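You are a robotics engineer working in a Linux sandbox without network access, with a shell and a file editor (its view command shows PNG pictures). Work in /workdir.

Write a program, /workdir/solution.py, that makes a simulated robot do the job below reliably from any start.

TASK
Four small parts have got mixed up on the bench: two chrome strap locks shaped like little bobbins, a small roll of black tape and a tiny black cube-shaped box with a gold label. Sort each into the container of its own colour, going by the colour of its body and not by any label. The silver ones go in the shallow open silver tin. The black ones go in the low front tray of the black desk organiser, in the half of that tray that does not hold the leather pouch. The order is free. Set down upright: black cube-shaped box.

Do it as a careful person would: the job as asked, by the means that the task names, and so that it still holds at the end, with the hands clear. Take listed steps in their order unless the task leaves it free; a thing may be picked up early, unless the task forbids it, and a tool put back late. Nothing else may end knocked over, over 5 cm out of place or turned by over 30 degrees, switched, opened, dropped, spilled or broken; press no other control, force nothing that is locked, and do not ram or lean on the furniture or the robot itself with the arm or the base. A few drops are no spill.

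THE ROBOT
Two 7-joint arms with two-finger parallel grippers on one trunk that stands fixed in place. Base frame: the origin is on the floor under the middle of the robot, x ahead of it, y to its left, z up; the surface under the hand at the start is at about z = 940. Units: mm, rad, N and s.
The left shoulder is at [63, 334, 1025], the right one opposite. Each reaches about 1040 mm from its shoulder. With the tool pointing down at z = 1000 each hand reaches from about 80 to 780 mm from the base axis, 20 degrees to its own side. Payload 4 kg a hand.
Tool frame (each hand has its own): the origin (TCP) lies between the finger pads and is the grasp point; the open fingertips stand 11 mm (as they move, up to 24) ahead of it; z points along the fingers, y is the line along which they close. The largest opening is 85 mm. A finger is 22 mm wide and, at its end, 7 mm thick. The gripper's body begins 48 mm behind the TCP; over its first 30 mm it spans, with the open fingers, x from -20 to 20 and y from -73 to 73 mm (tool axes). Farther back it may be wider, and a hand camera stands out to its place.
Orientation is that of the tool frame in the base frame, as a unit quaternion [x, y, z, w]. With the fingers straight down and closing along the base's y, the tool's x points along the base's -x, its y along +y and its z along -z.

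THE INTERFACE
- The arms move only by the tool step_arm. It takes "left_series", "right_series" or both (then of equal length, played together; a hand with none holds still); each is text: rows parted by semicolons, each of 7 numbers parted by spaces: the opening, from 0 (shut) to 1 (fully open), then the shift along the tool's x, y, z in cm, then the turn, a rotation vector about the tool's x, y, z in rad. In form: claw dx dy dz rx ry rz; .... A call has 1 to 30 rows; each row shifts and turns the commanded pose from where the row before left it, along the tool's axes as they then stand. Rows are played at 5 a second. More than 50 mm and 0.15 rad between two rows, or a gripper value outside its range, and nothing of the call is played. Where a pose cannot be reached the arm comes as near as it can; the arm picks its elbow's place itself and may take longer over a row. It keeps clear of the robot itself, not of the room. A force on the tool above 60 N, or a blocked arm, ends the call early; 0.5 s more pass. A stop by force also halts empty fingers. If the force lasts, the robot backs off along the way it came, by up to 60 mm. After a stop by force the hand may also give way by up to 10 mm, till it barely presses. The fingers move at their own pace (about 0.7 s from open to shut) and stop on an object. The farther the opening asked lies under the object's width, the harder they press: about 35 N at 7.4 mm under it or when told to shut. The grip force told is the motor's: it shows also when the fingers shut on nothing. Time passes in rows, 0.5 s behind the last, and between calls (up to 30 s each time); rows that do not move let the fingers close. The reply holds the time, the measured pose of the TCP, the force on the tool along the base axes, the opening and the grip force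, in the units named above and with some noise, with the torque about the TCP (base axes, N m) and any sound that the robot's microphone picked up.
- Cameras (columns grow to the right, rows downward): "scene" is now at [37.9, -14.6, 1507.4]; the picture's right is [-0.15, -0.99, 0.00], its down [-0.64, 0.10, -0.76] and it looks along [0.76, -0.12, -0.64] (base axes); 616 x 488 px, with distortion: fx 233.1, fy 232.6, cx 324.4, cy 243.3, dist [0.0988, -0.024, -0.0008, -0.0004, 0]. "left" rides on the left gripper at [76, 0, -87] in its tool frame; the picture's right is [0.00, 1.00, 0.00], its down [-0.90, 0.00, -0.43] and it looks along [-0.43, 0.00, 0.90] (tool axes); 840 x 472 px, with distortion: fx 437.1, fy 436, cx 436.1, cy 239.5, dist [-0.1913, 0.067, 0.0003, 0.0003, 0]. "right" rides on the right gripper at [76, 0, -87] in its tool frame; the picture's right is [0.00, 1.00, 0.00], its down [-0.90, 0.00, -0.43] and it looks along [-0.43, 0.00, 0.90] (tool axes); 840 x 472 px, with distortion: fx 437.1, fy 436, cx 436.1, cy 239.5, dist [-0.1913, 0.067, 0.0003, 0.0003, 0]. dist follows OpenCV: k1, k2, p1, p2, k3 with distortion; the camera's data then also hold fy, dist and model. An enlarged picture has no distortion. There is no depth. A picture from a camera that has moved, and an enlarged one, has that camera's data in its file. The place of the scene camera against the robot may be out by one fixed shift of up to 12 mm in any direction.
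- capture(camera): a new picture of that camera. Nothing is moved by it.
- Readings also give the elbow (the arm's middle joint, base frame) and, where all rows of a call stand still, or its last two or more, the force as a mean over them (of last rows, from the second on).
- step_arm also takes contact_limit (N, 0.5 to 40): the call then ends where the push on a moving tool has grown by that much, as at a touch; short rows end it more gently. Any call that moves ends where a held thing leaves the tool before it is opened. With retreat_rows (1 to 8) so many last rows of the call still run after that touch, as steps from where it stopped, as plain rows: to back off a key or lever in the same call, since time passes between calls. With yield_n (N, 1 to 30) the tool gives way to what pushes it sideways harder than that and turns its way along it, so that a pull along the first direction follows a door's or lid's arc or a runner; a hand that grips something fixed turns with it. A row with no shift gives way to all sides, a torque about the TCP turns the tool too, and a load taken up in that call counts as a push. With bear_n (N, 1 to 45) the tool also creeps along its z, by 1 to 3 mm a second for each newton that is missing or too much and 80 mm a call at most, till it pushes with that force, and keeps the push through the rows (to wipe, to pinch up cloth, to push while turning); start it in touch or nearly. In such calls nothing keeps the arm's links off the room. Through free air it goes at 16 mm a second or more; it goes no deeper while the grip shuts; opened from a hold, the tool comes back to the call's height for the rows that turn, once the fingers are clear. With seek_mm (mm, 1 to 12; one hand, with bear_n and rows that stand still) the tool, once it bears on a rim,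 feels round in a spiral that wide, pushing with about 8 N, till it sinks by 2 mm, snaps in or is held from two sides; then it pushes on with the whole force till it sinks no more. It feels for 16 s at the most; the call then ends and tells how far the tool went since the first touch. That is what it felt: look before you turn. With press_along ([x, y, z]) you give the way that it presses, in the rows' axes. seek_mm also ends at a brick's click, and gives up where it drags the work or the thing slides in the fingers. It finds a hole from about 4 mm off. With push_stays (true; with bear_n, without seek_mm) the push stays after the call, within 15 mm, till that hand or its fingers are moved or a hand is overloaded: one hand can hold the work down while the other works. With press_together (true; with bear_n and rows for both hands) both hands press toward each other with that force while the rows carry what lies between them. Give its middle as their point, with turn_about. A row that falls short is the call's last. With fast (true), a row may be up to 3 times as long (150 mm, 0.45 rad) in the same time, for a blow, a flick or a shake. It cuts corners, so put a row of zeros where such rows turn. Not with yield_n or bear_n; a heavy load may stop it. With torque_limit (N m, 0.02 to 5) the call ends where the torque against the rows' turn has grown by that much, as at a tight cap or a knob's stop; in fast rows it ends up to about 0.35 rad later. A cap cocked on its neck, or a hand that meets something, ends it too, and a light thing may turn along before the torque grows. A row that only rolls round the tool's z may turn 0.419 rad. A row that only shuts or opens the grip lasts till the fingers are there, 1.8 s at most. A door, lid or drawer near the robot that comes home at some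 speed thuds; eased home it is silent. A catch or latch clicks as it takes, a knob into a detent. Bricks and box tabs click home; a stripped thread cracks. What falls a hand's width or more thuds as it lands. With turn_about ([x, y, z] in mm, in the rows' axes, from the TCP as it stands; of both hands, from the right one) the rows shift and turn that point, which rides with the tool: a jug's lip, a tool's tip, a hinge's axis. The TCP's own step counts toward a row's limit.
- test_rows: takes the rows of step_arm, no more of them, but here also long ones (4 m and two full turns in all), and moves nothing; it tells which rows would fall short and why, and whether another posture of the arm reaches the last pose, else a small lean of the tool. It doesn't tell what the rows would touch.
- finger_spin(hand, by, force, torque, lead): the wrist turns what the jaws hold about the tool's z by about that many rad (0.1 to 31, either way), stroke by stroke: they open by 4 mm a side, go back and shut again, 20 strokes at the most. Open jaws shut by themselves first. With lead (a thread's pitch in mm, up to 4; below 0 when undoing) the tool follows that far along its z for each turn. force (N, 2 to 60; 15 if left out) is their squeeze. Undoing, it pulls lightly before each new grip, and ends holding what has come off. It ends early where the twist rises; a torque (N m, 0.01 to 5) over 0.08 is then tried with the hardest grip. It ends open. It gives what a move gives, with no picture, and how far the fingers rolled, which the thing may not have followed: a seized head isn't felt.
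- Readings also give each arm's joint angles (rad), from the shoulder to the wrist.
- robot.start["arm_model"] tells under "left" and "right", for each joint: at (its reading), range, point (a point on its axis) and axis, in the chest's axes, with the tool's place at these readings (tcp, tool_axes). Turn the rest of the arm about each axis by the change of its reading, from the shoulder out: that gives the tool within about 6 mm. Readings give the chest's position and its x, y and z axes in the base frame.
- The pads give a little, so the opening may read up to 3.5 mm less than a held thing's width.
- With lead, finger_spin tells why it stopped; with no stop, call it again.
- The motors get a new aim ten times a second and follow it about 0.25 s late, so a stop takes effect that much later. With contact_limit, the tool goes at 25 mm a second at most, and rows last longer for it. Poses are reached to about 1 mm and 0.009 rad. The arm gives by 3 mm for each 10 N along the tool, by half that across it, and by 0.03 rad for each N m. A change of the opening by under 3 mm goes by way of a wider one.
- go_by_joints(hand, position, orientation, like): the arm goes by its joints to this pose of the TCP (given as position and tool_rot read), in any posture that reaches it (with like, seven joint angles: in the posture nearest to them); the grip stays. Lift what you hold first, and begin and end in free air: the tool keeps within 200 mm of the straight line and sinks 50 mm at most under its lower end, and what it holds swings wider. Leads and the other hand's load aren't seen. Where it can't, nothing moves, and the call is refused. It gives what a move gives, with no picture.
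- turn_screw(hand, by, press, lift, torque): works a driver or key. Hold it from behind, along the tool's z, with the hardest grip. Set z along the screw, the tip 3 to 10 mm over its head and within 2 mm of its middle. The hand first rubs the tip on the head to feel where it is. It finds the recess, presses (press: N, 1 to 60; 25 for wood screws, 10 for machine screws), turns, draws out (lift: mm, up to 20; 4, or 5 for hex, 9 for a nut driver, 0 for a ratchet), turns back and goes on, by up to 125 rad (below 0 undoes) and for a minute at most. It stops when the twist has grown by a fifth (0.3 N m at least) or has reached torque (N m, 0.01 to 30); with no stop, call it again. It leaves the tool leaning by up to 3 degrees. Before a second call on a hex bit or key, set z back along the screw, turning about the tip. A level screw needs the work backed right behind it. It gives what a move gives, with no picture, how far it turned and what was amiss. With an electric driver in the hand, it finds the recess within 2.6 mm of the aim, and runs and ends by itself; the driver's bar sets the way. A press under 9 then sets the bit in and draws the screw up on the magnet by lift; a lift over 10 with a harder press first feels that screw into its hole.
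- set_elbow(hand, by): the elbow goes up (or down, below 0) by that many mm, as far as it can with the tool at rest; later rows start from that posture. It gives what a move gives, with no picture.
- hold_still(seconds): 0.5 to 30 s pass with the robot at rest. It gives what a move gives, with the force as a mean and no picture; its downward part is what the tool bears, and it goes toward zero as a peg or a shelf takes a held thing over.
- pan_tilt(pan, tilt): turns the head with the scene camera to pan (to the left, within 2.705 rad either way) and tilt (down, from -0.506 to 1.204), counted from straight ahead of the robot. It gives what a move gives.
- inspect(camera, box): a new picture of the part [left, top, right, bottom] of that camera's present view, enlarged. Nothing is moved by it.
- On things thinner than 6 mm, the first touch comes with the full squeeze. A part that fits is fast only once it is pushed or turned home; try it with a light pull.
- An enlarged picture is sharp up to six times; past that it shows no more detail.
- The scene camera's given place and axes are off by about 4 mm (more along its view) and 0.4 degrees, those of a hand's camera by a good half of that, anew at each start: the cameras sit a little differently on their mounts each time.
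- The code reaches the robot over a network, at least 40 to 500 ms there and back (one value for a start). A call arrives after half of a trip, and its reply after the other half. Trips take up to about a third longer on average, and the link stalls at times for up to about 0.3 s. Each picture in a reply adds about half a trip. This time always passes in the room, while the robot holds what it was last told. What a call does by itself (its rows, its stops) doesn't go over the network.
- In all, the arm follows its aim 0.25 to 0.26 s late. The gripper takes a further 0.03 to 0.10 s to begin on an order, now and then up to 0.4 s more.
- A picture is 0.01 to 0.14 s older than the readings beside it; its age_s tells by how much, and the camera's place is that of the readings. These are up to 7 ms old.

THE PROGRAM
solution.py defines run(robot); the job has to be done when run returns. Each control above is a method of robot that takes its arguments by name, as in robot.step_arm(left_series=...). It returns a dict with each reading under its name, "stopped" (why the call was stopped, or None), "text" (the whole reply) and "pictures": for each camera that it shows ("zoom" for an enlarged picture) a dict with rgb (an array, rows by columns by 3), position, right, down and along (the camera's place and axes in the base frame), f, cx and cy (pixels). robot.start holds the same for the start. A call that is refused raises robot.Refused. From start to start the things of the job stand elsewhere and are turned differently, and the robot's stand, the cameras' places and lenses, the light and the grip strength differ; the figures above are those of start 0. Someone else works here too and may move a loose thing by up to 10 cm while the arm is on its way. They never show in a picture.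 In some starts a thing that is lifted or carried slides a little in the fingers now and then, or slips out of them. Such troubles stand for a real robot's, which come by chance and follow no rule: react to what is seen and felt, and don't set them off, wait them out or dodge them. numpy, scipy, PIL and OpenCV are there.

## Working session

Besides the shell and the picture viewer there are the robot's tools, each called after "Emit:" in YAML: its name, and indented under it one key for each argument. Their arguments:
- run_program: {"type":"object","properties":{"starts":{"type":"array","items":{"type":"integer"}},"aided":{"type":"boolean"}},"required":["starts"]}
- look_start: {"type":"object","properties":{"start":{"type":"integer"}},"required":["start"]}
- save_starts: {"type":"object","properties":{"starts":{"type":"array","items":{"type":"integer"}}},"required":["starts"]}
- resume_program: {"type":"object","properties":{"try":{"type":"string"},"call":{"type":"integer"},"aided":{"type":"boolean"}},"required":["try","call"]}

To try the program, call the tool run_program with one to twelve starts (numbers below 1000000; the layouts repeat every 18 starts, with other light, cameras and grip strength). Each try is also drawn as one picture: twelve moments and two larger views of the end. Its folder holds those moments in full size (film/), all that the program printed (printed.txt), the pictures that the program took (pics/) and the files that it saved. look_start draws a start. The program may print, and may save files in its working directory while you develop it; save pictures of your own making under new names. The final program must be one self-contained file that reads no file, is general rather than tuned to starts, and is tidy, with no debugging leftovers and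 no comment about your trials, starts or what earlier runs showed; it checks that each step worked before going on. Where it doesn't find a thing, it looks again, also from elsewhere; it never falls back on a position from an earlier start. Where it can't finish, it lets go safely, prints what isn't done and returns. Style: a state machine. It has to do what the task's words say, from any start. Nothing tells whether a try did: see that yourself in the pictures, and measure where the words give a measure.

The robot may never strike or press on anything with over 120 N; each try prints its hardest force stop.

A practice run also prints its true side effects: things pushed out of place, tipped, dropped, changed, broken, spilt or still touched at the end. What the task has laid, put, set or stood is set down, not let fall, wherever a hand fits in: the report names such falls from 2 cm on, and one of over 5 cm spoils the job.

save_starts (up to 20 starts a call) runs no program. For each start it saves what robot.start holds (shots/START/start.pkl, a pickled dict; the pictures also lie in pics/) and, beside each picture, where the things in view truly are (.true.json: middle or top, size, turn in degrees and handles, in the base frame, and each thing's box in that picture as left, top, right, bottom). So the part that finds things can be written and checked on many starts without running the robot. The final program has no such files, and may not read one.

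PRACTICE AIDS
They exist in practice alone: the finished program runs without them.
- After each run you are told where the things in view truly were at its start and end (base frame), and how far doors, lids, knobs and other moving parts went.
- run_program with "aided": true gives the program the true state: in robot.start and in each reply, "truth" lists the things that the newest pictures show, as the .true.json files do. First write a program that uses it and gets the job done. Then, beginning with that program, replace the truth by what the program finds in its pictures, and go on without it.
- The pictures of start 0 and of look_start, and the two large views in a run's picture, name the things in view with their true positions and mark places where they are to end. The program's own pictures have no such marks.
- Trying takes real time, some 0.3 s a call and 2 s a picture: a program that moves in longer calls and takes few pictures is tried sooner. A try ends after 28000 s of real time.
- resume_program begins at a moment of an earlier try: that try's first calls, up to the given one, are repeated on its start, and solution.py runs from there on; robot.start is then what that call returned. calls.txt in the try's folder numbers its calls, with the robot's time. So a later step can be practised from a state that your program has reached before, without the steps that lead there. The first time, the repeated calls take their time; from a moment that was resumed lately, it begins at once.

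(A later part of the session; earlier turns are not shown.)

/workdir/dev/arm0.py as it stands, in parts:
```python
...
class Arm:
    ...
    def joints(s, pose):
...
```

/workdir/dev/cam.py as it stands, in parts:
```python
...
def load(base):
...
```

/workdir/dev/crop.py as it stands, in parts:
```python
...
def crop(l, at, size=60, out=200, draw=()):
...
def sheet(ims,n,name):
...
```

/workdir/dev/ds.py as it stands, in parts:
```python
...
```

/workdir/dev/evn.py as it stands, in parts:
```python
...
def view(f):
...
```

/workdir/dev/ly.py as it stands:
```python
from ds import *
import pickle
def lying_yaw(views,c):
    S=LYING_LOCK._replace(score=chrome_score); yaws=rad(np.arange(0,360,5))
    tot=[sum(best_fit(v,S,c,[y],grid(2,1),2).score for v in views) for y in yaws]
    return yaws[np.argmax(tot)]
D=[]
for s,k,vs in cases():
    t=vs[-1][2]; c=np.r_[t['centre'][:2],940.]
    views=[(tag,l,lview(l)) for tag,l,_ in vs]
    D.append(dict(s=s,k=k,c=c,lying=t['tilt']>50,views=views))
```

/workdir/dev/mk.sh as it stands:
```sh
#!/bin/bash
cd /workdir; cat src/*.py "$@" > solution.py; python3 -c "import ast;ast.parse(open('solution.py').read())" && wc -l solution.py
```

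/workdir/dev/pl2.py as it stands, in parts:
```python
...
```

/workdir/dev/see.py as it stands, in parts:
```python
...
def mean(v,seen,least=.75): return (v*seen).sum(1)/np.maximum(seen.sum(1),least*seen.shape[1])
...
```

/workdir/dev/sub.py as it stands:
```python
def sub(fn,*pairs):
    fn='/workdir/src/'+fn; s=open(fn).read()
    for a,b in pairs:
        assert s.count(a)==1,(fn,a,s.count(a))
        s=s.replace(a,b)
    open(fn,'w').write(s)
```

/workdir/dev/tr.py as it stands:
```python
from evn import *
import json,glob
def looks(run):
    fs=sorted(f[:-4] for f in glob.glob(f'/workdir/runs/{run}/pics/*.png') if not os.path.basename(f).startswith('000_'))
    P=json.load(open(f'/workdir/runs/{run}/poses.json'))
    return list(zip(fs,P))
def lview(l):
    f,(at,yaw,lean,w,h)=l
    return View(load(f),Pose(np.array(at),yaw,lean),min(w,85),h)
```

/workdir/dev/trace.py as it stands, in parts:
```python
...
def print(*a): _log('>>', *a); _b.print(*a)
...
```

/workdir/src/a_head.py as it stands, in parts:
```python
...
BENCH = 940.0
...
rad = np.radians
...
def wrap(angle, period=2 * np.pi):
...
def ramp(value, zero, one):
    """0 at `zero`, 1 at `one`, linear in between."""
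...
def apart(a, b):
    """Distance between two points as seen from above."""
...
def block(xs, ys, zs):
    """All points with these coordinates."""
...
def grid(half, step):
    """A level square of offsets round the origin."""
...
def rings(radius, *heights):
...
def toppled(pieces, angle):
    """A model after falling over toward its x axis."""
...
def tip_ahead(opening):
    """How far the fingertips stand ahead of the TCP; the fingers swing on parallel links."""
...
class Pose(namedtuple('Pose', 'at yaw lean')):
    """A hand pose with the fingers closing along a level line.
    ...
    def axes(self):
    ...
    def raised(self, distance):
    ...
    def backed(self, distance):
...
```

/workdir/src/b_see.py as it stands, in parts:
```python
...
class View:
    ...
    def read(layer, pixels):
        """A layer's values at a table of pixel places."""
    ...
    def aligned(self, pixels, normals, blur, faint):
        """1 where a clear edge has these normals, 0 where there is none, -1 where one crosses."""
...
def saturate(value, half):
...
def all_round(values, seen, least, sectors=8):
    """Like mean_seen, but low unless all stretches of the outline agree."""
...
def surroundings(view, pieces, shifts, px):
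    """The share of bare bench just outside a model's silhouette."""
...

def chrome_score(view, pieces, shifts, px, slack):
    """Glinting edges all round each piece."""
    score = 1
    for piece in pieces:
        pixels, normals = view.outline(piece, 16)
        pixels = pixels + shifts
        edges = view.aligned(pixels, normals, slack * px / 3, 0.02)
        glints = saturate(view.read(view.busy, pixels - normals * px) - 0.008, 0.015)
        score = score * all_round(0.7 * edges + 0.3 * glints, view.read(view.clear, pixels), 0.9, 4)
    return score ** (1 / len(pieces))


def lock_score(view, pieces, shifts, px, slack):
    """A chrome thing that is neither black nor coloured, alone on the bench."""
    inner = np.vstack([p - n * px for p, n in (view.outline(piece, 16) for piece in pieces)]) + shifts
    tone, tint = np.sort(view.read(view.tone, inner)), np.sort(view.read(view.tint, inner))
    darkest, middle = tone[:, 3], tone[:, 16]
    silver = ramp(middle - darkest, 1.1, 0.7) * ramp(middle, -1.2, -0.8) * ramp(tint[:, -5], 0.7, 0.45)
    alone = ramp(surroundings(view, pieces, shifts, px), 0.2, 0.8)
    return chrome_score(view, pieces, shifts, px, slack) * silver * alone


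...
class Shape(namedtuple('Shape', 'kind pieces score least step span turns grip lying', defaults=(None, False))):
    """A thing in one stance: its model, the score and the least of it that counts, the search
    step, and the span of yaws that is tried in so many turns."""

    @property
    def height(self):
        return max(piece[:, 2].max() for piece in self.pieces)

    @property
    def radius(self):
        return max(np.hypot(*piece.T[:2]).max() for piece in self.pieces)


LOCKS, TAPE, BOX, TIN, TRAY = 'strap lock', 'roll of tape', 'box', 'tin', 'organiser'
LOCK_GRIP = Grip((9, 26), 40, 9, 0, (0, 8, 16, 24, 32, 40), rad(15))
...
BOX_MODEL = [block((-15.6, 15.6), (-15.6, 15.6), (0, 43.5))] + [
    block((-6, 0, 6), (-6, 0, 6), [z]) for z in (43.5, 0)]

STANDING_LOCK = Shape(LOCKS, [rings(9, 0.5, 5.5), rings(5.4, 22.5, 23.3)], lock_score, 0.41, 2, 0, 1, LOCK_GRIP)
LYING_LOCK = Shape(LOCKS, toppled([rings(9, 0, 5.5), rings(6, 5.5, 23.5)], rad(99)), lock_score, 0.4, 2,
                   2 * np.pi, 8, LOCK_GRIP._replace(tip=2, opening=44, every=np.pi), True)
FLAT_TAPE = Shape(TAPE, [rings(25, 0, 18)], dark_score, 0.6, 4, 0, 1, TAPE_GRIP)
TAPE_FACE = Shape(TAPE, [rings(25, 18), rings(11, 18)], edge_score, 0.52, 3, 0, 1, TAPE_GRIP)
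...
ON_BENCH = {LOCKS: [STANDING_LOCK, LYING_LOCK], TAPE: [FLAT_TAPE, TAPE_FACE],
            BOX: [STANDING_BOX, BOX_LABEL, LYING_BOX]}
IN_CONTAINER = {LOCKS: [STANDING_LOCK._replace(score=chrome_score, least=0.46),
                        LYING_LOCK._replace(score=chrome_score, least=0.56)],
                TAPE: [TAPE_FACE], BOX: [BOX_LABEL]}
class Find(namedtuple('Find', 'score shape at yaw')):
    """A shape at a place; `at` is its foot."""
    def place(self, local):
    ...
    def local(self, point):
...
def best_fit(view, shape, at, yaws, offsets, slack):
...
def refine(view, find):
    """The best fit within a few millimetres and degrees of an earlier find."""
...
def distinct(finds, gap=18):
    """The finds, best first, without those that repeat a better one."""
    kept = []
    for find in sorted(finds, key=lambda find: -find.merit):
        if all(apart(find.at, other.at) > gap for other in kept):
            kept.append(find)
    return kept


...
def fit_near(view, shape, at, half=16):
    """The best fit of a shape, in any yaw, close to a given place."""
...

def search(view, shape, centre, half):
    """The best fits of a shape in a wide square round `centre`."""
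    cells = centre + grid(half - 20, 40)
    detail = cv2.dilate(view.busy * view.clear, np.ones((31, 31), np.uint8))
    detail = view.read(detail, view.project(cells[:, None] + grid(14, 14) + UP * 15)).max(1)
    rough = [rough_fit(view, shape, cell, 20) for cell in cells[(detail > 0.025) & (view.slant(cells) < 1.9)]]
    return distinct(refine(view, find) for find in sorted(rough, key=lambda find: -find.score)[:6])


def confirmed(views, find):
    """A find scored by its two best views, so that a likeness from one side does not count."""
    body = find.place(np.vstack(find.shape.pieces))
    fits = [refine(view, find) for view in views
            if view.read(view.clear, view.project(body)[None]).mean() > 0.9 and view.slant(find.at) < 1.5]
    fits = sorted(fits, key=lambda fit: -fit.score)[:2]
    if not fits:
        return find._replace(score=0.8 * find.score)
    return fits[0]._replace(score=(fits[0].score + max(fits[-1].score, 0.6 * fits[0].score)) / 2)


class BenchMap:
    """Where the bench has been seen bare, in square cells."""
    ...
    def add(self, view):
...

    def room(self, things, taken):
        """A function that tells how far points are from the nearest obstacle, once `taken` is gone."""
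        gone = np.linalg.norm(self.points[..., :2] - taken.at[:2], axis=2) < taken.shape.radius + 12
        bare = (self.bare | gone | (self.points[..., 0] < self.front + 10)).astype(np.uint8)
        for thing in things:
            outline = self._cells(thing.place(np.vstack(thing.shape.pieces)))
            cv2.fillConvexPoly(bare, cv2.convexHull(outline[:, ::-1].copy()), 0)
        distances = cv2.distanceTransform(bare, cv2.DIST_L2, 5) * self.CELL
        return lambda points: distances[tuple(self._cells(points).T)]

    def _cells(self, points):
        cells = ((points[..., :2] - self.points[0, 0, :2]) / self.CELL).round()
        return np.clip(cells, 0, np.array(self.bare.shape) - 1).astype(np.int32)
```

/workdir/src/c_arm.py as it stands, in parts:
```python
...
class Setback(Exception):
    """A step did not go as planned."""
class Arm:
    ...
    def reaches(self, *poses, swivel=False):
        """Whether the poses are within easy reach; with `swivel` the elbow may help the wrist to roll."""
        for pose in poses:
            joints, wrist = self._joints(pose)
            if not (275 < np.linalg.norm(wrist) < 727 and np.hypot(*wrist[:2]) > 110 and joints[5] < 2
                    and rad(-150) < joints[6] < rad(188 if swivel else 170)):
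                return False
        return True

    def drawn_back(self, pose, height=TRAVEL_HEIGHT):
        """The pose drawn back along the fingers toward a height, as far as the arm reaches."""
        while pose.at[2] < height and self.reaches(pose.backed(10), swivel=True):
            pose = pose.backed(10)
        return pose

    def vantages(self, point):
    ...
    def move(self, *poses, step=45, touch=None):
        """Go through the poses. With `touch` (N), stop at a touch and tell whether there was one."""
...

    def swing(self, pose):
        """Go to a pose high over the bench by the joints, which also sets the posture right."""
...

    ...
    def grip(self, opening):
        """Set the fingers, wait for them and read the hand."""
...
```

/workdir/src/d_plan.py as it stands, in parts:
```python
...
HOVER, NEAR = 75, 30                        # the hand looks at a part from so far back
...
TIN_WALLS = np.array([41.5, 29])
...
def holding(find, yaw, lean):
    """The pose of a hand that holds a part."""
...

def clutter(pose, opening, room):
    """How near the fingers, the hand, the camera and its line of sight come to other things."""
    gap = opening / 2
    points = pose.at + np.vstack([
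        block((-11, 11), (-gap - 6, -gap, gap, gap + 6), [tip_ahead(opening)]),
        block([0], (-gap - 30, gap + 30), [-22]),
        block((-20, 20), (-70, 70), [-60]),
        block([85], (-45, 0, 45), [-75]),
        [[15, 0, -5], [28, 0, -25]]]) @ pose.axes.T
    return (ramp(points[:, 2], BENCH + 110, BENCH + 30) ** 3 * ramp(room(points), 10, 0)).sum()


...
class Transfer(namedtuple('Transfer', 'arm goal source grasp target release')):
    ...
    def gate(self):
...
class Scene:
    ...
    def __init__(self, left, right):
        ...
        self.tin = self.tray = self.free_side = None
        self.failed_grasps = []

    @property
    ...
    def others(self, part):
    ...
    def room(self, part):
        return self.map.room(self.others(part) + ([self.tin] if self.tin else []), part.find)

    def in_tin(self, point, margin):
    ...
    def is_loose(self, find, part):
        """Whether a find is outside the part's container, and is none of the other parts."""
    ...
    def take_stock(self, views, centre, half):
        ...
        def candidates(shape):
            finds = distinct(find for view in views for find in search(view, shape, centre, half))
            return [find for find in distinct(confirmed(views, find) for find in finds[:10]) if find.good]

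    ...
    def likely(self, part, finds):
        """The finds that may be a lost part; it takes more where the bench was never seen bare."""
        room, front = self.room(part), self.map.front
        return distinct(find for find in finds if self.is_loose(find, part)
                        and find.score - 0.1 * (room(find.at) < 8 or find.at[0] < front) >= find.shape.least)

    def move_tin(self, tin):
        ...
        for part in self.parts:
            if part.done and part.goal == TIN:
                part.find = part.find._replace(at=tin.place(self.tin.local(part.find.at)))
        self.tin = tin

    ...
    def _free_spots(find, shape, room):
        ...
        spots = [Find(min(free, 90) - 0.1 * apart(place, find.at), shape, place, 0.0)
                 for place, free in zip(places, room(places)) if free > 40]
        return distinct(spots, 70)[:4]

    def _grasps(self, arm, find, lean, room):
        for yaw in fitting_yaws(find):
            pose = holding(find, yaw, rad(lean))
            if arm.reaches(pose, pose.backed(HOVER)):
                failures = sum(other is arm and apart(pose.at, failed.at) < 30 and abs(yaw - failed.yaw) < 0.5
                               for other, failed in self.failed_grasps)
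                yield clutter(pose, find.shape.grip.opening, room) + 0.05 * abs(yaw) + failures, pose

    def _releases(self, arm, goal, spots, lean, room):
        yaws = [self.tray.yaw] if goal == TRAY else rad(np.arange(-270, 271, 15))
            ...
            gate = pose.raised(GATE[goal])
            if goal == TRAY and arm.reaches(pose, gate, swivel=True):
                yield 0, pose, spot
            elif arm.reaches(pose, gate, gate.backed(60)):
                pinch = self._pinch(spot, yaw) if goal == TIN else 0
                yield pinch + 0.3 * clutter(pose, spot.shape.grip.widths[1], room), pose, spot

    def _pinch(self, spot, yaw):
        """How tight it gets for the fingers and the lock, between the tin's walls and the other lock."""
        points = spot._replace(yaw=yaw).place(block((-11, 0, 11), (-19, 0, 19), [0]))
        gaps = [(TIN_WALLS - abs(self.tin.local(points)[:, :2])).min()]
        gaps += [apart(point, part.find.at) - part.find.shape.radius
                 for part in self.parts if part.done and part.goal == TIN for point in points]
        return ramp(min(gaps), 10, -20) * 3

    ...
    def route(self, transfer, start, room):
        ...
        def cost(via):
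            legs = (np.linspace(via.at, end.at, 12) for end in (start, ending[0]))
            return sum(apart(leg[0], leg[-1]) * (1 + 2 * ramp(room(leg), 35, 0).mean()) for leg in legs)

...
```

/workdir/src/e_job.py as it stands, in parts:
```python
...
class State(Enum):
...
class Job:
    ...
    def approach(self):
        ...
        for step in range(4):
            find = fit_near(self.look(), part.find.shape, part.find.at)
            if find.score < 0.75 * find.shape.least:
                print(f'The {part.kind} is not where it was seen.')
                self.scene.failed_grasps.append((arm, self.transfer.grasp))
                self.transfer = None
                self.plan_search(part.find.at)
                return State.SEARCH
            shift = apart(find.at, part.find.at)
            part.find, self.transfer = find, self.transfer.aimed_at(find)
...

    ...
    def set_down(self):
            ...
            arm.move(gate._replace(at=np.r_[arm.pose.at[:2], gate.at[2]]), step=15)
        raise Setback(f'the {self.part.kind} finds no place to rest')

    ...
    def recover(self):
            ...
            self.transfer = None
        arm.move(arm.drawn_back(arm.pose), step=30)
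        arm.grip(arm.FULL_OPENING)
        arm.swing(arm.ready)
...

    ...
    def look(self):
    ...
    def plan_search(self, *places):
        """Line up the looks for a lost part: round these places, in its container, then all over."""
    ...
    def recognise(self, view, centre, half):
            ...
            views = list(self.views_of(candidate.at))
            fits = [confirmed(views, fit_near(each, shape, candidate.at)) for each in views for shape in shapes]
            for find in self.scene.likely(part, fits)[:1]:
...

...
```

```bash
cd /workdir; cp -r src /tmp/src_before; cd dev; python3 pl2.py > /tmp/plans_before.txt; python3 - <<'E'
from sub import sub
sub('b_see.py',
('''def chrome_score(view, pieces, shifts, px, slack):
    """Glinting edges all round each piece."""
    score = 1
    for piece in pieces:
        pixels, normals = view.outline(piece, 16)
        pixels = pixels + shifts
        edges = view.aligned(pixels, normals, slack * px / 3, 0.02)
        glints = saturate(view.read(view.busy, pixels - normals * px) - 0.008, 0.015)
        score = score * all_round(0.7 * edges + 0.3 * glints, view.read(view.clear, pixels), 0.9, 4)
    return score ** (1 / len(pieces))


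def lock_score(view, pieces, shifts, px, slack):
''','''def chrome_score(view, pieces, shifts, px, slack, joined=False):
    """Glinting edges all round each of two pieces; if they are joined, round their common silhouette."""
    outlines = [view.outline(piece, 24 if joined else 16) for piece in pieces]
    score = 1
    for (pixels, normals), (other, outward) in zip(outlines, outlines[::-1]):
        shown = ((pixels[:, None] - other) * outward).sum(2).max(1) > 0 if joined else 1
        pixels = pixels + shifts
        edges = view.aligned(pixels, normals, slack * px / 3, 0.02)
        glints = saturate(view.read(view.busy, pixels - normals * px) - 0.008, 0.015)
        seen = view.read(view.clear, pixels) * shown
        score = score * all_round(0.7 * edges + 0.3 * glints, seen, 0.9 * np.mean(shown), 4)
    return np.sqrt(score)


def lock_score(view, pieces, shifts, px, slack, joined=False):
'''),
('return chrome_score(view, pieces, shifts, px, slack) * silver * alone','return chrome_score(view, pieces, shifts, px, slack, joined) * silver * alone'),
('''    block((-6, 0, 6), (-6, 0, 6), [z]) for z in (43.5, 0)]

''','''    block((-6, 0, 6), (-6, 0, 6), [z]) for z in (43.5, 0)]
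# A lying lock's origin is near its flange, where the fingers touch it.
LYING_LOCK_MODEL = [piece + [4, 0, 0] for piece in toppled(
    [rings(9, 0, 5.5), np.vstack([rings(5.7, 5.5, 21.5), rings(4.3, 23)])], rad(99))]

'''),
('''LYING_LOCK = Shape(LOCKS, toppled([rings(9, 0, 5.5), rings(6, 5.5, 23.5)], rad(99)), lock_score, 0.4, 2,
                   2 * np.pi, 8, LOCK_GRIP._replace(tip=2, opening=44, every=np.pi), True)
''','''LYING_LOCK = Shape(LOCKS, LYING_LOCK_MODEL, partial(lock_score, joined=True), 0.42, 2, 2 * np.pi, 16,
                   LOCK_GRIP._replace(widths=(9, 27), tip=2, opening=46, every=rad(90)), True)
'''),
('LYING_LOCK._replace(score=chrome_score, least=0.56)]','LYING_LOCK._replace(score=partial(chrome_score, joined=True), least=0.59)]'),
('''
    @property
    def merit(self):
        """From one side a lying thing can look like a standing one, which is the likelier."""
        return self.score - 0.08 * self.shape.lying
''',''),
('key=lambda find: -find.merit','key=lambda find: -find.score'),
('''def search(view, shape, centre, half):''','''def follow(view, find):
    """An earlier find in a new view. One view does not tell which way a lying thing points, so that is kept."""
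    if find.shape.lying:
        return refine(view, best_fit(view, find.shape, find.at, [find.yaw], grid(12, find.shape.step), 3))
    return fit_near(view, find.shape, find.at)


def search(view, shape, centre, half):'''),
('''def confirmed(views, find):
    """A find scored by its two best views, so that a likeness from one side does not count."""''',
'''def confirmed(views, find, count):
    """A find scored by its few best views, so that a likeness from one side does not count."""'''),
('key=lambda fit: -fit.score)[:2]','key=lambda fit: -fit.score)[:count]'),
('score=(fits[0].score + max(fits[-1].score, 0.6 * fits[0].score)) / 2)','score=np.mean([max(fit.score, 0.55 * fits[0].score) for fit in fits]))'),
('''    def room(self, things, taken):
        """A function that tells how far points are from the nearest obstacle, once `taken` is gone."""
        gone = np.linalg.norm(self.points[..., :2] - taken.at[:2], axis=2) < taken.shape.radius + 12
        bare = (self.bare | gone | (self.points[..., 0] < self.front + 10)).astype(np.uint8)
        for thing in things:
            outline = self._cells(thing.place(np.vstack(thing.shape.pieces)))
            cv2.fillConvexPoly(bare, cv2.convexHull(outline[:, ::-1].copy()), 0)
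        distances = cv2.distanceTransform(bare, cv2.DIST_L2, 5) * self.CELL
        return lambda points: distances[tuple(self._cells(points).T)]

    def _cells(self, points):
        cells = ((points[..., :2] - self.points[0, 0, :2]) / self.CELL).round()
        return np.clip(cells, 0, np.array(self.bare.shape) - 1).astype(np.int32)
''','''    def cells(self, points):
        cells = ((points[..., :2] - self.points[0, 0, :2]) / self.CELL).round()
        return np.clip(cells, 0, np.array(self.bare.shape) - 1).astype(np.int32)


class Room:
    """The space among the other things, once the part `taken` is gone.

    What has not been seen bare, and is none of the known `things`, is taken to be the higher the wider it is.
    """

    def __init__(self, bench, things, taken):
        gone = np.linalg.norm(bench.points[..., :2] - taken.at[:2], axis=2) < taken.shape.radius + 12
        bare = (bench.bare | gone | (bench.points[..., 0] < bench.front + 10)).astype(np.uint8)
        depths = cv2.distanceTransform(1 - bare, cv2.DIST_L2, 5) * bench.CELL
        self.tops = BENCH + np.minimum(1.3 * depths - 15, 120)
        for thing in things:
            outline = cv2.convexHull(bench.cells(thing.place(np.vstack(thing.shape.pieces)))[:, ::-1].copy())
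            cv2.fillConvexPoly(bare, outline, 0)
            cv2.fillConvexPoly(self.tops, outline, BENCH + thing.shape.height + 3)
        self.gaps = cv2.distanceTransform(bare, cv2.DIST_L2, 5) * bench.CELL
        self.cells = bench.cells

    def gap(self, points):
        """How far points are from the nearest thing, as seen from above."""
        return self.gaps[tuple(self.cells(points).T)]

    def admits(self, points):
        return (points[:, 2] > self.tops[tuple(self.cells(points).T)]).all()
'''))
sub('c_arm.py',
('''            if not (275 < np.linalg.norm(wrist) < 727 and np.hypot(*wrist[:2]) > 110 and joints[5] < 2
                    and rad(-150) < joints[6] < rad(188 if swivel else 170)):''',
'''            clear_of_body = np.hypot(*wrist[:2]) > 110 and np.hypot(*(wrist + self.shoulder)[:2]) > 150
            if not (clear_of_body and 275 < np.linalg.norm(wrist) < 727 and joints[5] < 2
                    and rad(-150) < joints[6] < rad(188 if swivel else 170)):'''),
('''        """The pose drawn back along the fingers toward a height, as far as the arm reaches."""
        while pose.at[2] < height and self.reaches(pose.backed(10), swivel=True):
            pose = pose.backed(10)
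        return pose
''','''        """The pose drawn back along the fingers, then straight up, toward a height, as far as the arm reaches."""
        for further in (Pose.backed, Pose.raised):
            while pose.at[2] < height and self.reaches(further(pose, 10), swivel=True):
                pose = further(pose, 10)
        return pose
'''),
('''    def swing(self, pose):''','''    def rise(self):
        """Draw the hand back from the bench; if that falls short, lift it straight up."""
        try:
            self.move(self.drawn_back(self.pose), step=30)
        except Setback:
            self.move(self.pose.raised(max(0, BENCH + 140 - self.pose.at[2])), step=30)

    def swing(self, pose):'''))
sub('d_plan.py',
('''def clutter(pose, opening, room):
    """How near the fingers, the hand, the camera and its line of sight come to other things."""
    gap = opening / 2
    points = pose.at + np.vstack([
        block((-11, 11), (-gap - 6, -gap, gap, gap + 6), [tip_ahead(opening)]),
        block([0], (-gap - 30, gap + 30), [-22]),
        block((-20, 20), (-70, 70), [-60]),
        block([85], (-45, 0, 45), [-75]),
        [[15, 0, -5], [28, 0, -25]]]) @ pose.axes.T
    return (ramp(points[:, 2], BENCH + 110, BENCH + 30) ** 3 * ramp(room(points), 10, 0)).sum()
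''','''def hand_points(pose, opening):
    """Points on the fingertips, and points on the rest of the hand, the camera and its line of sight."""
    gap = opening / 2
    tips = block((-11, 11), (-gap - 6, -gap, gap, gap + 6), [tip_ahead(opening)])
    rest = np.vstack([block([0], (-gap - 30, gap + 30), [-22]), block((-20, 20), (-70, 70), [-60]),
                      block([85], (-45, 0, 45), [-75]), [[15, 0, -5], [28, 0, -25]]])
    return [pose.at + points @ pose.axes.T for points in (tips, rest)]


def clutter(points, room):
    """How near points come to other things; the lower ones count more."""
    return (ramp(points[:, 2], BENCH + 110, BENCH + 30) ** 3 * ramp(room.gap(points), 10, 0)).sum()
'''),
('''        self.failed_grasps = []
''','''        self.failed_grasps, self.blocked_spots = [], []
'''),
('''        return self.map.room(self.others(part) + ([self.tin] if self.tin else []), part.find)
''','''        tin = [self.tin] if self.tin and not self.in_tin(part.find.at, -10) else []
        return Room(self.map, tin + self.others(part), part.find)

    def failed_near(self, point):
        return [(arm, pose) for arm, pose in self.failed_grasps if apart(pose.at, point) < 30]
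'''),
('confirmed(views, find) for find in finds[:10]','confirmed(views, find, 2) for find in finds[:10]'),
('(room(find.at) < 8 or','(room.gap(find.at) < 8 or'),
('''            if part.done and part.goal == TIN:
                part.find = part.find._replace(at=tin.place''','''            if part.find and self.in_tin(part.find.at, 0):
                part.find = part.find._replace(at=tin.place'''),
('zip(places, room(places))','zip(places, room.gap(places))'),
('''            pose = holding(find, yaw, rad(lean))
            if arm.reaches(pose, pose.backed(HOVER)):
                failures = sum(other is arm and apart(pose.at, failed.at) < 30 and abs(yaw - failed.yaw) < 0.5
                               for other, failed in self.failed_grasps)
                yield clutter(pose, find.shape.grip.opening, room) + 0.05 * abs(yaw) + failures, pose
''','''            pose = holding(find, yaw, rad(lean))
            points = np.vstack(hand_points(pose, find.shape.grip.opening))
            if room.admits(points) and arm.reaches(pose, pose.backed(HOVER)):
                failures = sum(other is arm and abs(yaw - failed.yaw) < 0.5
                               for other, failed in self.failed_near(pose.at))
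                yield clutter(points, room) + 0.05 * abs(yaw) + failures, pose
'''),
('''            if goal == TRAY and arm.reaches(pose, gate, swivel=True):
                yield 0, pose, spot
            elif arm.reaches(pose, gate, gate.backed(60)):
                pinch = self._pinch(spot, yaw) if goal == TIN else 0
                yield pinch + 0.3 * clutter(pose, spot.shape.grip.widths[1], room), pose, spot
''','''            tips, rest = hand_points(pose, spot.shape.grip.widths[1])
            if goal == TRAY and arm.reaches(pose, gate, swivel=True):
                yield 0, pose, spot
            elif room.admits(rest) and arm.reaches(pose, gate, gate.backed(60)):
                pinch = self._pinch(spot, yaw) if goal == TIN else 0
                yield pinch + 0.3 * clutter(np.vstack([tips, rest]), room), pose, spot
'''),
('''        gaps = [(TIN_WALLS - abs(self.tin.local(points)[:, :2])).min()]
        gaps += [apart(point, part.find.at) - part.find.shape.radius
                 for part in self.parts if part.done and part.goal == TIN for point in points]
''','''        taken = [part.find for part in self.parts if part.find and self.in_tin(part.find.at, 0)] + self.blocked_spots
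        gaps = [(TIN_WALLS - abs(self.tin.local(points)[:, :2])).min()]
        gaps += [apart(point, find.at) - find.shape.radius for find in taken for point in points]
'''),
('ramp(room(leg), 35, 0)','ramp(room.gap(leg), 35, 0)'))
sub('e_job.py',
('''            find = fit_near(self.look(), part.find.shape, part.find.at)
            if find.score < 0.75 * find.shape.least:
                print(f'The {part.kind} is not where it was seen.')
                self.scene.failed_grasps.append((arm, self.transfer.grasp))
                self.transfer = None
                self.plan_search(part.find.at)
                return State.SEARCH
''','''            find = follow(self.look(), part.find)
            if find.score < 0.75 * find.shape.least:
                if not self.scene.failed_near(part.find.at):
                    print(f'The {part.kind} is not where it was seen.')
                    self.scene.failed_grasps.append((arm, self.transfer.grasp))
                    self.transfer = None
                    self.plan_search(part.find.at)
                    return State.SEARCH
                find = part.find    # a search from several sides has just found it here again
'''),
('''        raise Setback(f'the {self.part.kind} finds no place to rest')''','''        self.scene.blocked_spots.append(transfer.target)
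        raise Setback(f'the {self.part.kind} finds no place to rest')'''),
('''        arm.move(arm.drawn_back(arm.pose), step=30)
        arm.grip(arm.FULL_OPENING)''','''        arm.rise()
        arm.grip(arm.FULL_OPENING)'''),
('fit_near(each, shape, candidate.at)) for each','fit_near(each, shape, candidate.at), 3) for each'))
E
cat evn.py | head -20; cd ..; dev/mk.sh; cd dev; python3 pl2.py > /tmp/plans_after.txt; diff <(sed 's/ [0-9.]*s$//' /tmp/plans_before.txt) <(sed 's/ [0-9.]*s$//' /tmp/plans_after.txt); tail -3 /tmp/plans_after.txt
```

```text
import sys,time,importlib.util,os
from data import *
from cam import load
import cv2; cv2.setNumThreads(1)
src=''.join(open('/workdir/src/'+n).read() for n in sorted(os.listdir('/workdir/src')) if n.endswith('.py'))
exec(src)
np.set_printoptions(suppress=True,precision=2,linewidth=200)
def view(f):
    at,yaw,lean,w=f['pose']; held=f['tag'].startswith(('held','tin','before','over')) and f['tag']!='tin after'
    return View(load(f['base']),Pose(np.array(at),yaw,lean),min(w,85),held)
NAMES={LOCKS:'chrome strap lock',TAPE:'roll of black tape',BOX:'black shim box',TIN:'pick tin'}
1273 solution.py
15 | r tin y-30>-30 l24 p0.7 | r tin y-15>-15 l24 p0.7 | l org y-30>0 l20 v[579. -82.] | l org y0>0 l30 v[ 489. -204.] 1.1s
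16 | r tin y0>0 l24 p0.6 | r tin y-15>0 l24 p0.6 | l org y0>0 l20 v[633. -55.] | l org y0>0 l22 v[741.  11.] 1.1s
17 | r tin y-30>-30 l8 p0.1 | r tin y-30>-30 l8 p0.1 | l org y0>0 l14 v[555. -20.] | l org y0>0 l14 v[ 458. -109.] 1.4s
```

```bash
cd /workdir/dev; cat > rc.py <<'E'
from crop import *
import re
from multiprocessing import Pool
EV=[]
for run in ['020_start1','020_start12','020_start14','020_start2','020_start5','020_start6']:
    ns=[]; seen=set()
    for line in open(f'/workdir/runs/{run}/log.txt'):
        if line.startswith(('SEARCH','VERIFY')): ns=[]; tag=line[0]
        if 'look #' in line: ns.append(int(line.split('#')[1]))
        m=re.match(r'\s+-> (box|roll of tape|strap lock)(\(lying\))? (\S+) \[(.*?)\] \S+ False',line)
        if m and tag=='S' and len(ns)>1:
            at=np.array(m[4].split(),float); key=(m[1],*(at[:2]//25))
            if key not in seen: EV.append((run,m[1],bool(m[2]),at,ns[1:][-3:])); seen.add(key)
def job(e):
    run,kind,ly,at,ns=e; L=looks(run); views=[lview(L[n-1]) for n in ns]
    o=f'{run[9:]:3s}{kind:13s}{"L" if ly else "S"} {at[:2].round()} n{len(ns)}'
    for S in ON_BENCH[kind]:
        f=max((confirmed(views,fit_near(v,S,at),3) for v in views),key=lambda f:f.score)
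        o+=f' | {f.score:.2f} {f.at[:2].round()} {np.degrees(f.yaw):.0f}'
    return o
def fp(s):
    run=f'019_start{s}'; L=looks(run); views=[lview(l) for l in L[2:6]]
    line=next(l for l in open(f'/workdir/runs/{run}/log.txt') if l.startswith('  tin tin'))
    P=[np.array(x.split(),float) for x in re.findall(r'\[(.*?)\]',line)]
    bm=BenchMap(); [bm.add(v) for v in views]; room=Room(bm,[],Find(1,STANDING_LOCK,P[1],0.))
    t0=time.time(); fs=distinct(f for v in views for f in search(v,LYING_LOCK,np.array([520,-180,940.]),400))
    fs=[f for f in fs if all(apart(f.at,p)>(45 if i==0 else 20) for i,p in enumerate(P))][:3]
    return f'{s} {(time.time()-t0)/4:.1f}s '+' '.join(f'{f.at[:2].round()} {f.score:.2f}{"*"*int(room.gap(f.at)<8)}>{confirmed(views,f,3).score:.2f}' for f in fs)
if __name__=='__main__':
    for o in Pool(2).map(job,EV): print(o)
    for o in Pool(2).map(fp,(3,8,9,10,11,13,14,15,16,17)): print(o)
E
time python3 rc.py
```

```text
1  roll of tape S [487. -44.] n3 | 0.42 [491. -48.] 0 | 0.51 [487. -44.] 0
1  box          S [667. -34.] n2 | 0.68 [669. -34.] -25 | 0.73 [667. -34.] -25 | 0.59 [674. -35.] -24
12 strap lock   S [276. -41.] n3 | 0.61 [276. -41.] 0 | 0.42 [277. -40.] -60
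12 roll of tape S [498. -93.] n3 | 0.78 [498. -90.] 0 | 0.80 [498. -93.] 0
12 box          S [699. 102.] n2 | 0.44 [700. 102.] -4 | 0.74 [699. 101.] -2 | 0.42 [703. 101.] -4
14 roll of tape S [625. -17.] n2 | 0.71 [626. -13.] 0 | 0.75 [625. -17.] 0
14 roll of tape S [629. -16.] n2 | 0.66 [630. -12.] 0 | 0.75 [629. -15.] 0
14 box          S [648. 102.] n2 | 0.43 [650. 102.] 1 | 0.69 [648. 102.] 0 | 0.38 [652.  99.] 4
2  strap lock   S [ 400. -179.] n3 | 0.43 [ 400. -179.] 0 | 0.47 [ 400. -178.] 0
2  strap lock   S [ 401. -180.] n3 | 0.47 [ 401. -180.] 0 | 0.51 [ 407. -178.] -178
2  strap lock   S [ 336. -292.] n3 | 0.66 [ 336. -292.] 0 | 0.36 [ 335. -290.] -65
2  strap lock   S [ 346. -265.] n3 | 0.42 [ 346. -265.] 0 | 0.45 [ 351. -258.] -149
2  strap lock   L [ 548. -124.] n3 | 0.36 [ 547. -130.] 0 | 0.53 [ 544. -124.] 2
2  roll of tape S [639.  42.] n2 | 0.33 [625.  34.] 0 | 0.94 [639.  42.] 0
2  box          S [ 451. -269.] n2 | 0.82 [ 451. -269.] 0 | 0.76 [ 448. -270.] 0 | 0.60 [ 459. -269.] 0
5  roll of tape S [ 231. -307.] n2 | 0.81 [ 231. -307.] 0 | 0.73 [ 231. -305.] 0
5  roll of tape S [539. -30.] n3 | 0.77 [539. -28.] 0 | 0.81 [539. -30.] 0
5  box          L [541. -56.] n2 | 0.34 [537. -54.] -14 | 0.08 [522. -72.] -11 | 0.77 [541. -56.] -14
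6  strap lock   L [576.  -2.] n2 | 0.28 [568.  -6.] 0 | 0.51 [578.   2.] -114
6  strap lock   L [576.   0.] n2 | 0.25 [568.  -3.] 0 | 0.46 [579.   5.] -112
6  strap lock   S [393. -25.] n3 | 0.44 [393. -25.] 0 | 0.33 [394. -24.] -174
6  roll of tape S [551. -63.] n2 | 0.79 [551. -63.] 0 | 0.75 [549. -65.] 0
3 9.3s [757.  46.] 0.49*>0.49 [ 542. -164.] 0.49*>0.47 [713.  46.] 0.46*>0.50
8 9.9s [668. 102.] 0.57*>0.49 [ 802. -204.] 0.57*>0.41 [651. 207.] 0.49*>0.41
9 9.6s [650. 208.] 0.57*>0.44 [667. 103.] 0.56*>0.50 [ 492. -108.] 0.51*>0.41
10 9.4s [718. 154.] 0.55*>0.55 [759. 144.] 0.45*>0.43 [550. -67.] 0.43*>0.43
11 8.3s [715. 101.] 0.58*>0.54 [860.  51.] 0.52*>0.52 [ 850. -204.] 0.51*>0.47
13 7.8s [758. 155.] 0.53*>0.48 [718. 158.] 0.52*>0.52 [547. -64.] 0.45*>0.43
14 8.1s [859.  48.] 0.55*>0.55 [715.  98.] 0.55*>0.51 [757. 100.] 0.49*>0.49
15 8.7s [ 897. -260.] 0.61*>0.58 [765.  49.] 0.56*>0.57 [ 592. -164.] 0.50*>0.47
16 8.8s [ 896. -206.] 0.61*>0.58 [766. 102.] 0.50*>0.50 [500. -22.] 0.47*>0.42
17 7.7s [716. 100.] 0.58*>0.55 [861.  50.] 0.50*>0.50 [ 542. -110.] 0.47*>0.47
real	3m38.947s
user	6m8.018s
sys	0m1.608s
```

```bash
cd /workdir/dev; cat > rc2.py <<'E'
from rc import *
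import pickle
def fp2(s):
    run=f'019_start{s}'; L=looks(run); views=[lview(l) for l in L[2:6]]
    line=next(l for l in open(f'/workdir/runs/{run}/log.txt') if l.startswith('  tin tin'))
    P=[np.array(x.split(),float) for x in re.findall(r'\[(.*?)\]',line)]
    bm=BenchMap(); [bm.add(lview(l)) for l in L[:6]]; room=Room(bm,[],Find(1,STANDING_LOCK,P[1],0.))
    fs=distinct(f for v in views for f in search(v,LYING_LOCK,np.array([520,-180,940.]),400))
    fs=[f for f in fs if all(apart(f.at,p)>(45 if i==0 else 20) for i,p in enumerate(P))][:8]
    out=[]
    for f in fs:
        i=int(np.argmax([refine(v,f).score for v in views])); c=confirmed(views,f,3)
        out.append((s,i+2,f.at,f.yaw,f.score,c.score,float(room.gap(f.at))))
    return out
if __name__=='__main__':
    R=sum(Pool(2).map(fp2,(3,8,10,11,15,16)),[]); pickle.dump(R,open('/tmp/fp.pkl','wb'))
    R=[r for r in R if r[5]>.42]
    print(' '.join(f'{r[0]}:{r[2][:2].round()} {r[4]:.2f}>{r[5]:.2f} g{r[6]:.0f};' for r in R))
    sheet([crop(looks(f'019_start{r[0]}')[r[1]],r[2],70,150,[(Find(1,LYING_LOCK,r[2],r[3]),(255,0,0))]) for r in R[:24]],8,'/tmp/a.png')
E
time python3 rc2.py
```

```text
3:[757.  46.] 0.49>0.49 g8; 3:[ 542. -164.] 0.49>0.47 g0; 3:[713.  46.] 0.46>0.50 g6; 3:[ 843. -251.] 0.45>0.44 g0; 8:[668. 102.] 0.57>0.49 g0; 8:[400. -18.] 0.45>0.45 g0; 8:[711. 104.] 0.43>0.43 g4; 10:[718. 154.] 0.55>0.55 g0; 10:[759. 144.] 0.45>0.43 g4; 10:[550. -67.] 0.43>0.43 g0; 11:[715. 101.] 0.58>0.54 g4; 11:[860.  51.] 0.52>0.52 g0; 11:[ 850. -204.] 0.51>0.47 g0; 11:[758. 104.] 0.48>0.48 g11; 11:[ 547. -117.] 0.43>0.42 g0; 15:[ 897. -260.] 0.61>0.58 g0; 15:[765.  49.] 0.56>0.57 g0; 15:[ 592. -164.] 0.50>0.47 g0; 15:[916.  -2.] 0.46>0.46 g0; 15:[807.  50.] 0.46>0.46 g4; 15:[ 578. -345.] 0.43>0.43 g4; 16:[ 896. -206.]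 0.61>0.58 g0; 16:[766. 102.] 0.50>0.50 g8; 16:[ 596. -118.] 0.45>0.44 g0; 16:[806.  98.] 0.44>0.44 g9;
real	1m45.741s
user	3m23.790s
sys	0m0.905s
```

View /tmp/a.png

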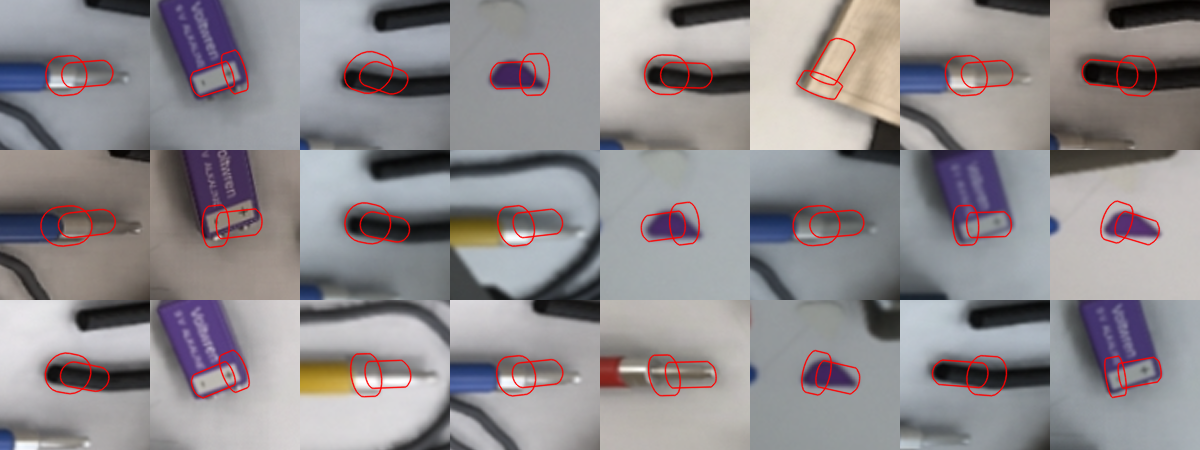

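```bash
cd /workdir/dev; cat > rc3.py <<'E'
from ly import *
import rc, pickle
from multiprocessing import Pool
def mk(inset=1,mix=0,lo=.2,hi=.8,dk=(1.1,.7),mid=(-1.2,-.8),ti=(.7,.45),near=0):
    def sc(view,pieces,shifts,px,slack):
        inner = np.vstack([p - n * px*inset for p, n in (view.outline(piece, 16) for piece in pieces)]) + shifts
        tone, tint = np.sort(view.read(view.tone, inner)), np.sort(view.read(view.tint, inner))
        darkest, middle = tone[:, 3], tone[:, 16]
        silver = ramp(middle - darkest, *dk) * ramp(middle, *mid) * ramp(tint[:, -5], *ti)
        alone = ramp(surroundings(view, pieces, shifts, px), lo, hi)
        c=chrome_score(view,pieces,shifts,px,slack,True)
        if mix: c=c**(1-mix)*chrome_score(view,pieces,shifts,px,slack)**mix
        return c*silver*alone
    return LYING_LOCK._replace(score=sc)
V={'now':mk(),'in3':mk(3),'in2.5':mk(2.5),'in3 hi.9':mk(3,hi=.95),'in3 mix':mk(3,.4),'in3 lax':mk(3,dk=(1.4,1.0))}
Y={(0,1):60,(0,2):20,(1,2):325,(1,3):260,(4,2):355,(6,4):185,(6,5):15,(9,1):145,(9,4):70,(9,5):260,(13,4):305,(13,5):140,(16,1):55,(16,3):95}
TR=[([v for t,_,v in d['views'] if t=='vantage'],d['c'],Y[d['s'],d['k']]) for d in D if d['lying']]
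for (run,kind,ly,at,ns),y in zip([e for e in rc.EV if e[1]==LOCKS],[None,-178,-178,None,-150,2,-114,-112,None]):
    if y is not None: L=looks(run); TR.append(([lview(L[n-1]) for n in ns],at,y))
R=[r for r in pickle.load(open('/tmp/fp.pkl','rb')) if r[5]>.42]
SV={s:[lview(l) for l in looks(f'019_start{s}')[2:6]] for s in {r[0] for r in R}}
def job(name):
    S=V[name]
    t=[max((confirmed(vs,fit_near(v,S,c),3) for v in vs),key=lambda f:f.score) for vs,c,y in TR]
    flips=[i for i,(f,(_,_,y)) in enumerate(zip(t,TR)) if abs(wrap(f.yaw-rad(y)))>.5]
    f=np.array([confirmed(SV[r[0]],Find(r[4],S,r[2],r[3]),3).score for r in R])
    return f"{name:9s} true {np.array([x.score for x in t]).round(2)} flips {flips}\n          false {np.sort(f)[::-1][:12].round(2)} {[int(i) for i in np.argsort(-f)[:8]]}"
if __name__=='__main__':
    for o in Pool(2).map(job,V): print(o)
E
time python3 rc3.py
```

```text
now       true [0.54 0.5  0.56 0.5  0.49 0.53 0.6  0.48 0.52 0.56 0.58 0.6  0.51 0.45 0.47 0.51 0.45 0.53 0.51 0.46] flips [14]
          false [0.58 0.58 0.57 0.55 0.54 0.52 0.5  0.5  0.49 0.49 0.48 0.47] [15, 21, 16, 7, 10, 11, 2, 22]
in3       true [0.54 0.5  0.56 0.5  0.49 0.53 0.6  0.48 0.52 0.56 0.58 0.6  0.51 0.45 0.47 0.51 0.45 0.53 0.51 0.46] flips [14]
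          false [0.52 0.49 0.48 0.47 0.47 0.46 0.46 0.45 0.44 0.44 0.43 0.43] [11, 0, 13, 1, 17, 18, 19, 5]
in2.5     true [0.54 0.5  0.56 0.5  0.5  0.53 0.6  0.48 0.52 0.56 0.58 0.6  0.51 0.45 0.47 0.51 0.45 0.53 0.51 0.46] flips [14]
          false [0.53 0.52 0.49 0.48 0.47 0.47 0.46 0.46 0.46 0.46 0.45 0.44] [16, 11, 0, 13, 1, 4, 17, 18]
in3 hi.9  true [0.54 0.5  0.55 0.5  0.4  0.52 0.59 0.48 0.52 0.56 0.48 0.6  0.51 0.43 0.47 0.51 0.45 0.53 0.41 0.37] flips [14]
          false [0.44 0.43 0.42 0.42 0.39 0.39 0.38 0.38 0.38 0.37 0.37 0.37] [0, 20, 13, 11, 5, 19, 6, 24]
in3 mix   true [0.54 0.45 0.54 0.46 0.46 0.49 0.53 0.5  0.53 0.54 0.58 0.58 0.51 0.47 0.47 0.52 0.46 0.49 0.49 0.44] flips [5, 14]
          false [0.47 0.42 0.41 0.4  0.4  0.4  0.39 0.39 0.39 0.38 0.38 0.37] [11, 0, 18, 13, 8, 19, 17, 1]
in3 lax   true [0.54 0.5  0.56 0.5  0.49 0.53 0.6  0.48 0.52 0.56 0.58 0.6  0.51 0.45 0.47 0.51 0.45 0.53 0.51 0.46] flips [14]
          false [0.52 0.52 0.51 0.49 0.48 0.47 0.47 0.46 0.46 0.46 0.45 0.44] [11, 10, 4, 0, 13, 1, 17, 22]
real	0m52.438s
user	1m15.130s
sys	0m4.495s
```

```bash
cd /workdir/dev; python3 - <<'E'
from sub import sub
sub('b_see.py',
('''    """A chrome thing that is neither black nor coloured, alone on the bench."""
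    inner = np.vstack([p - n * px for p, n in (view.outline(piece, 16) for piece in pieces)]) + shifts
''','''    """A chrome thing that is neither black nor coloured, alone on the bench; a mere silhouette is fainter."""
    inset, gain = (3, 1.1) if joined else (1, 1)
    inner = np.vstack([p - n * px * inset for p, n in (view.outline(piece, 16) for piece in pieces)]) + shifts
'''),
('return chrome_score(view, pieces, shifts, px, slack, joined) * silver','return gain * chrome_score(view, pieces, shifts, px, slack, joined) * silver'),
('partial(lock_score, joined=True), 0.42,','partial(lock_score, joined=True), 0.47,'))
sub('d_plan.py',
('''it takes more where the bench was never seen bare."""''','''it takes more at a place that was not seen bare before."""'''),
('''        return distinct(find for find in finds if self.is_loose(find, part)
                        and find.score - 0.1 * (room.gap(find.at) < 8 or find.at[0] < front) >= find.shape.least)
''','''        doubts = (0.11 * max(ramp(room.gap(find.at), 18, 10), find.at[0] < front) for find in finds)
        return distinct(find for find, doubt in zip(finds, doubts)
                        if self.is_loose(find, part) and find.score - doubt >= find.shape.least)
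'''))
E
sed -i 's/^DROP = .*/DROP = {0: 1., 1: .7, 2: .4, 3: .4}/; s/^FAKE_TIN = .*/FAKE_TIN = .3/' stress.py; cd ..; dev/mk.sh dev/trace.py dev/stress.py
```

```text
1358 solution.py
```

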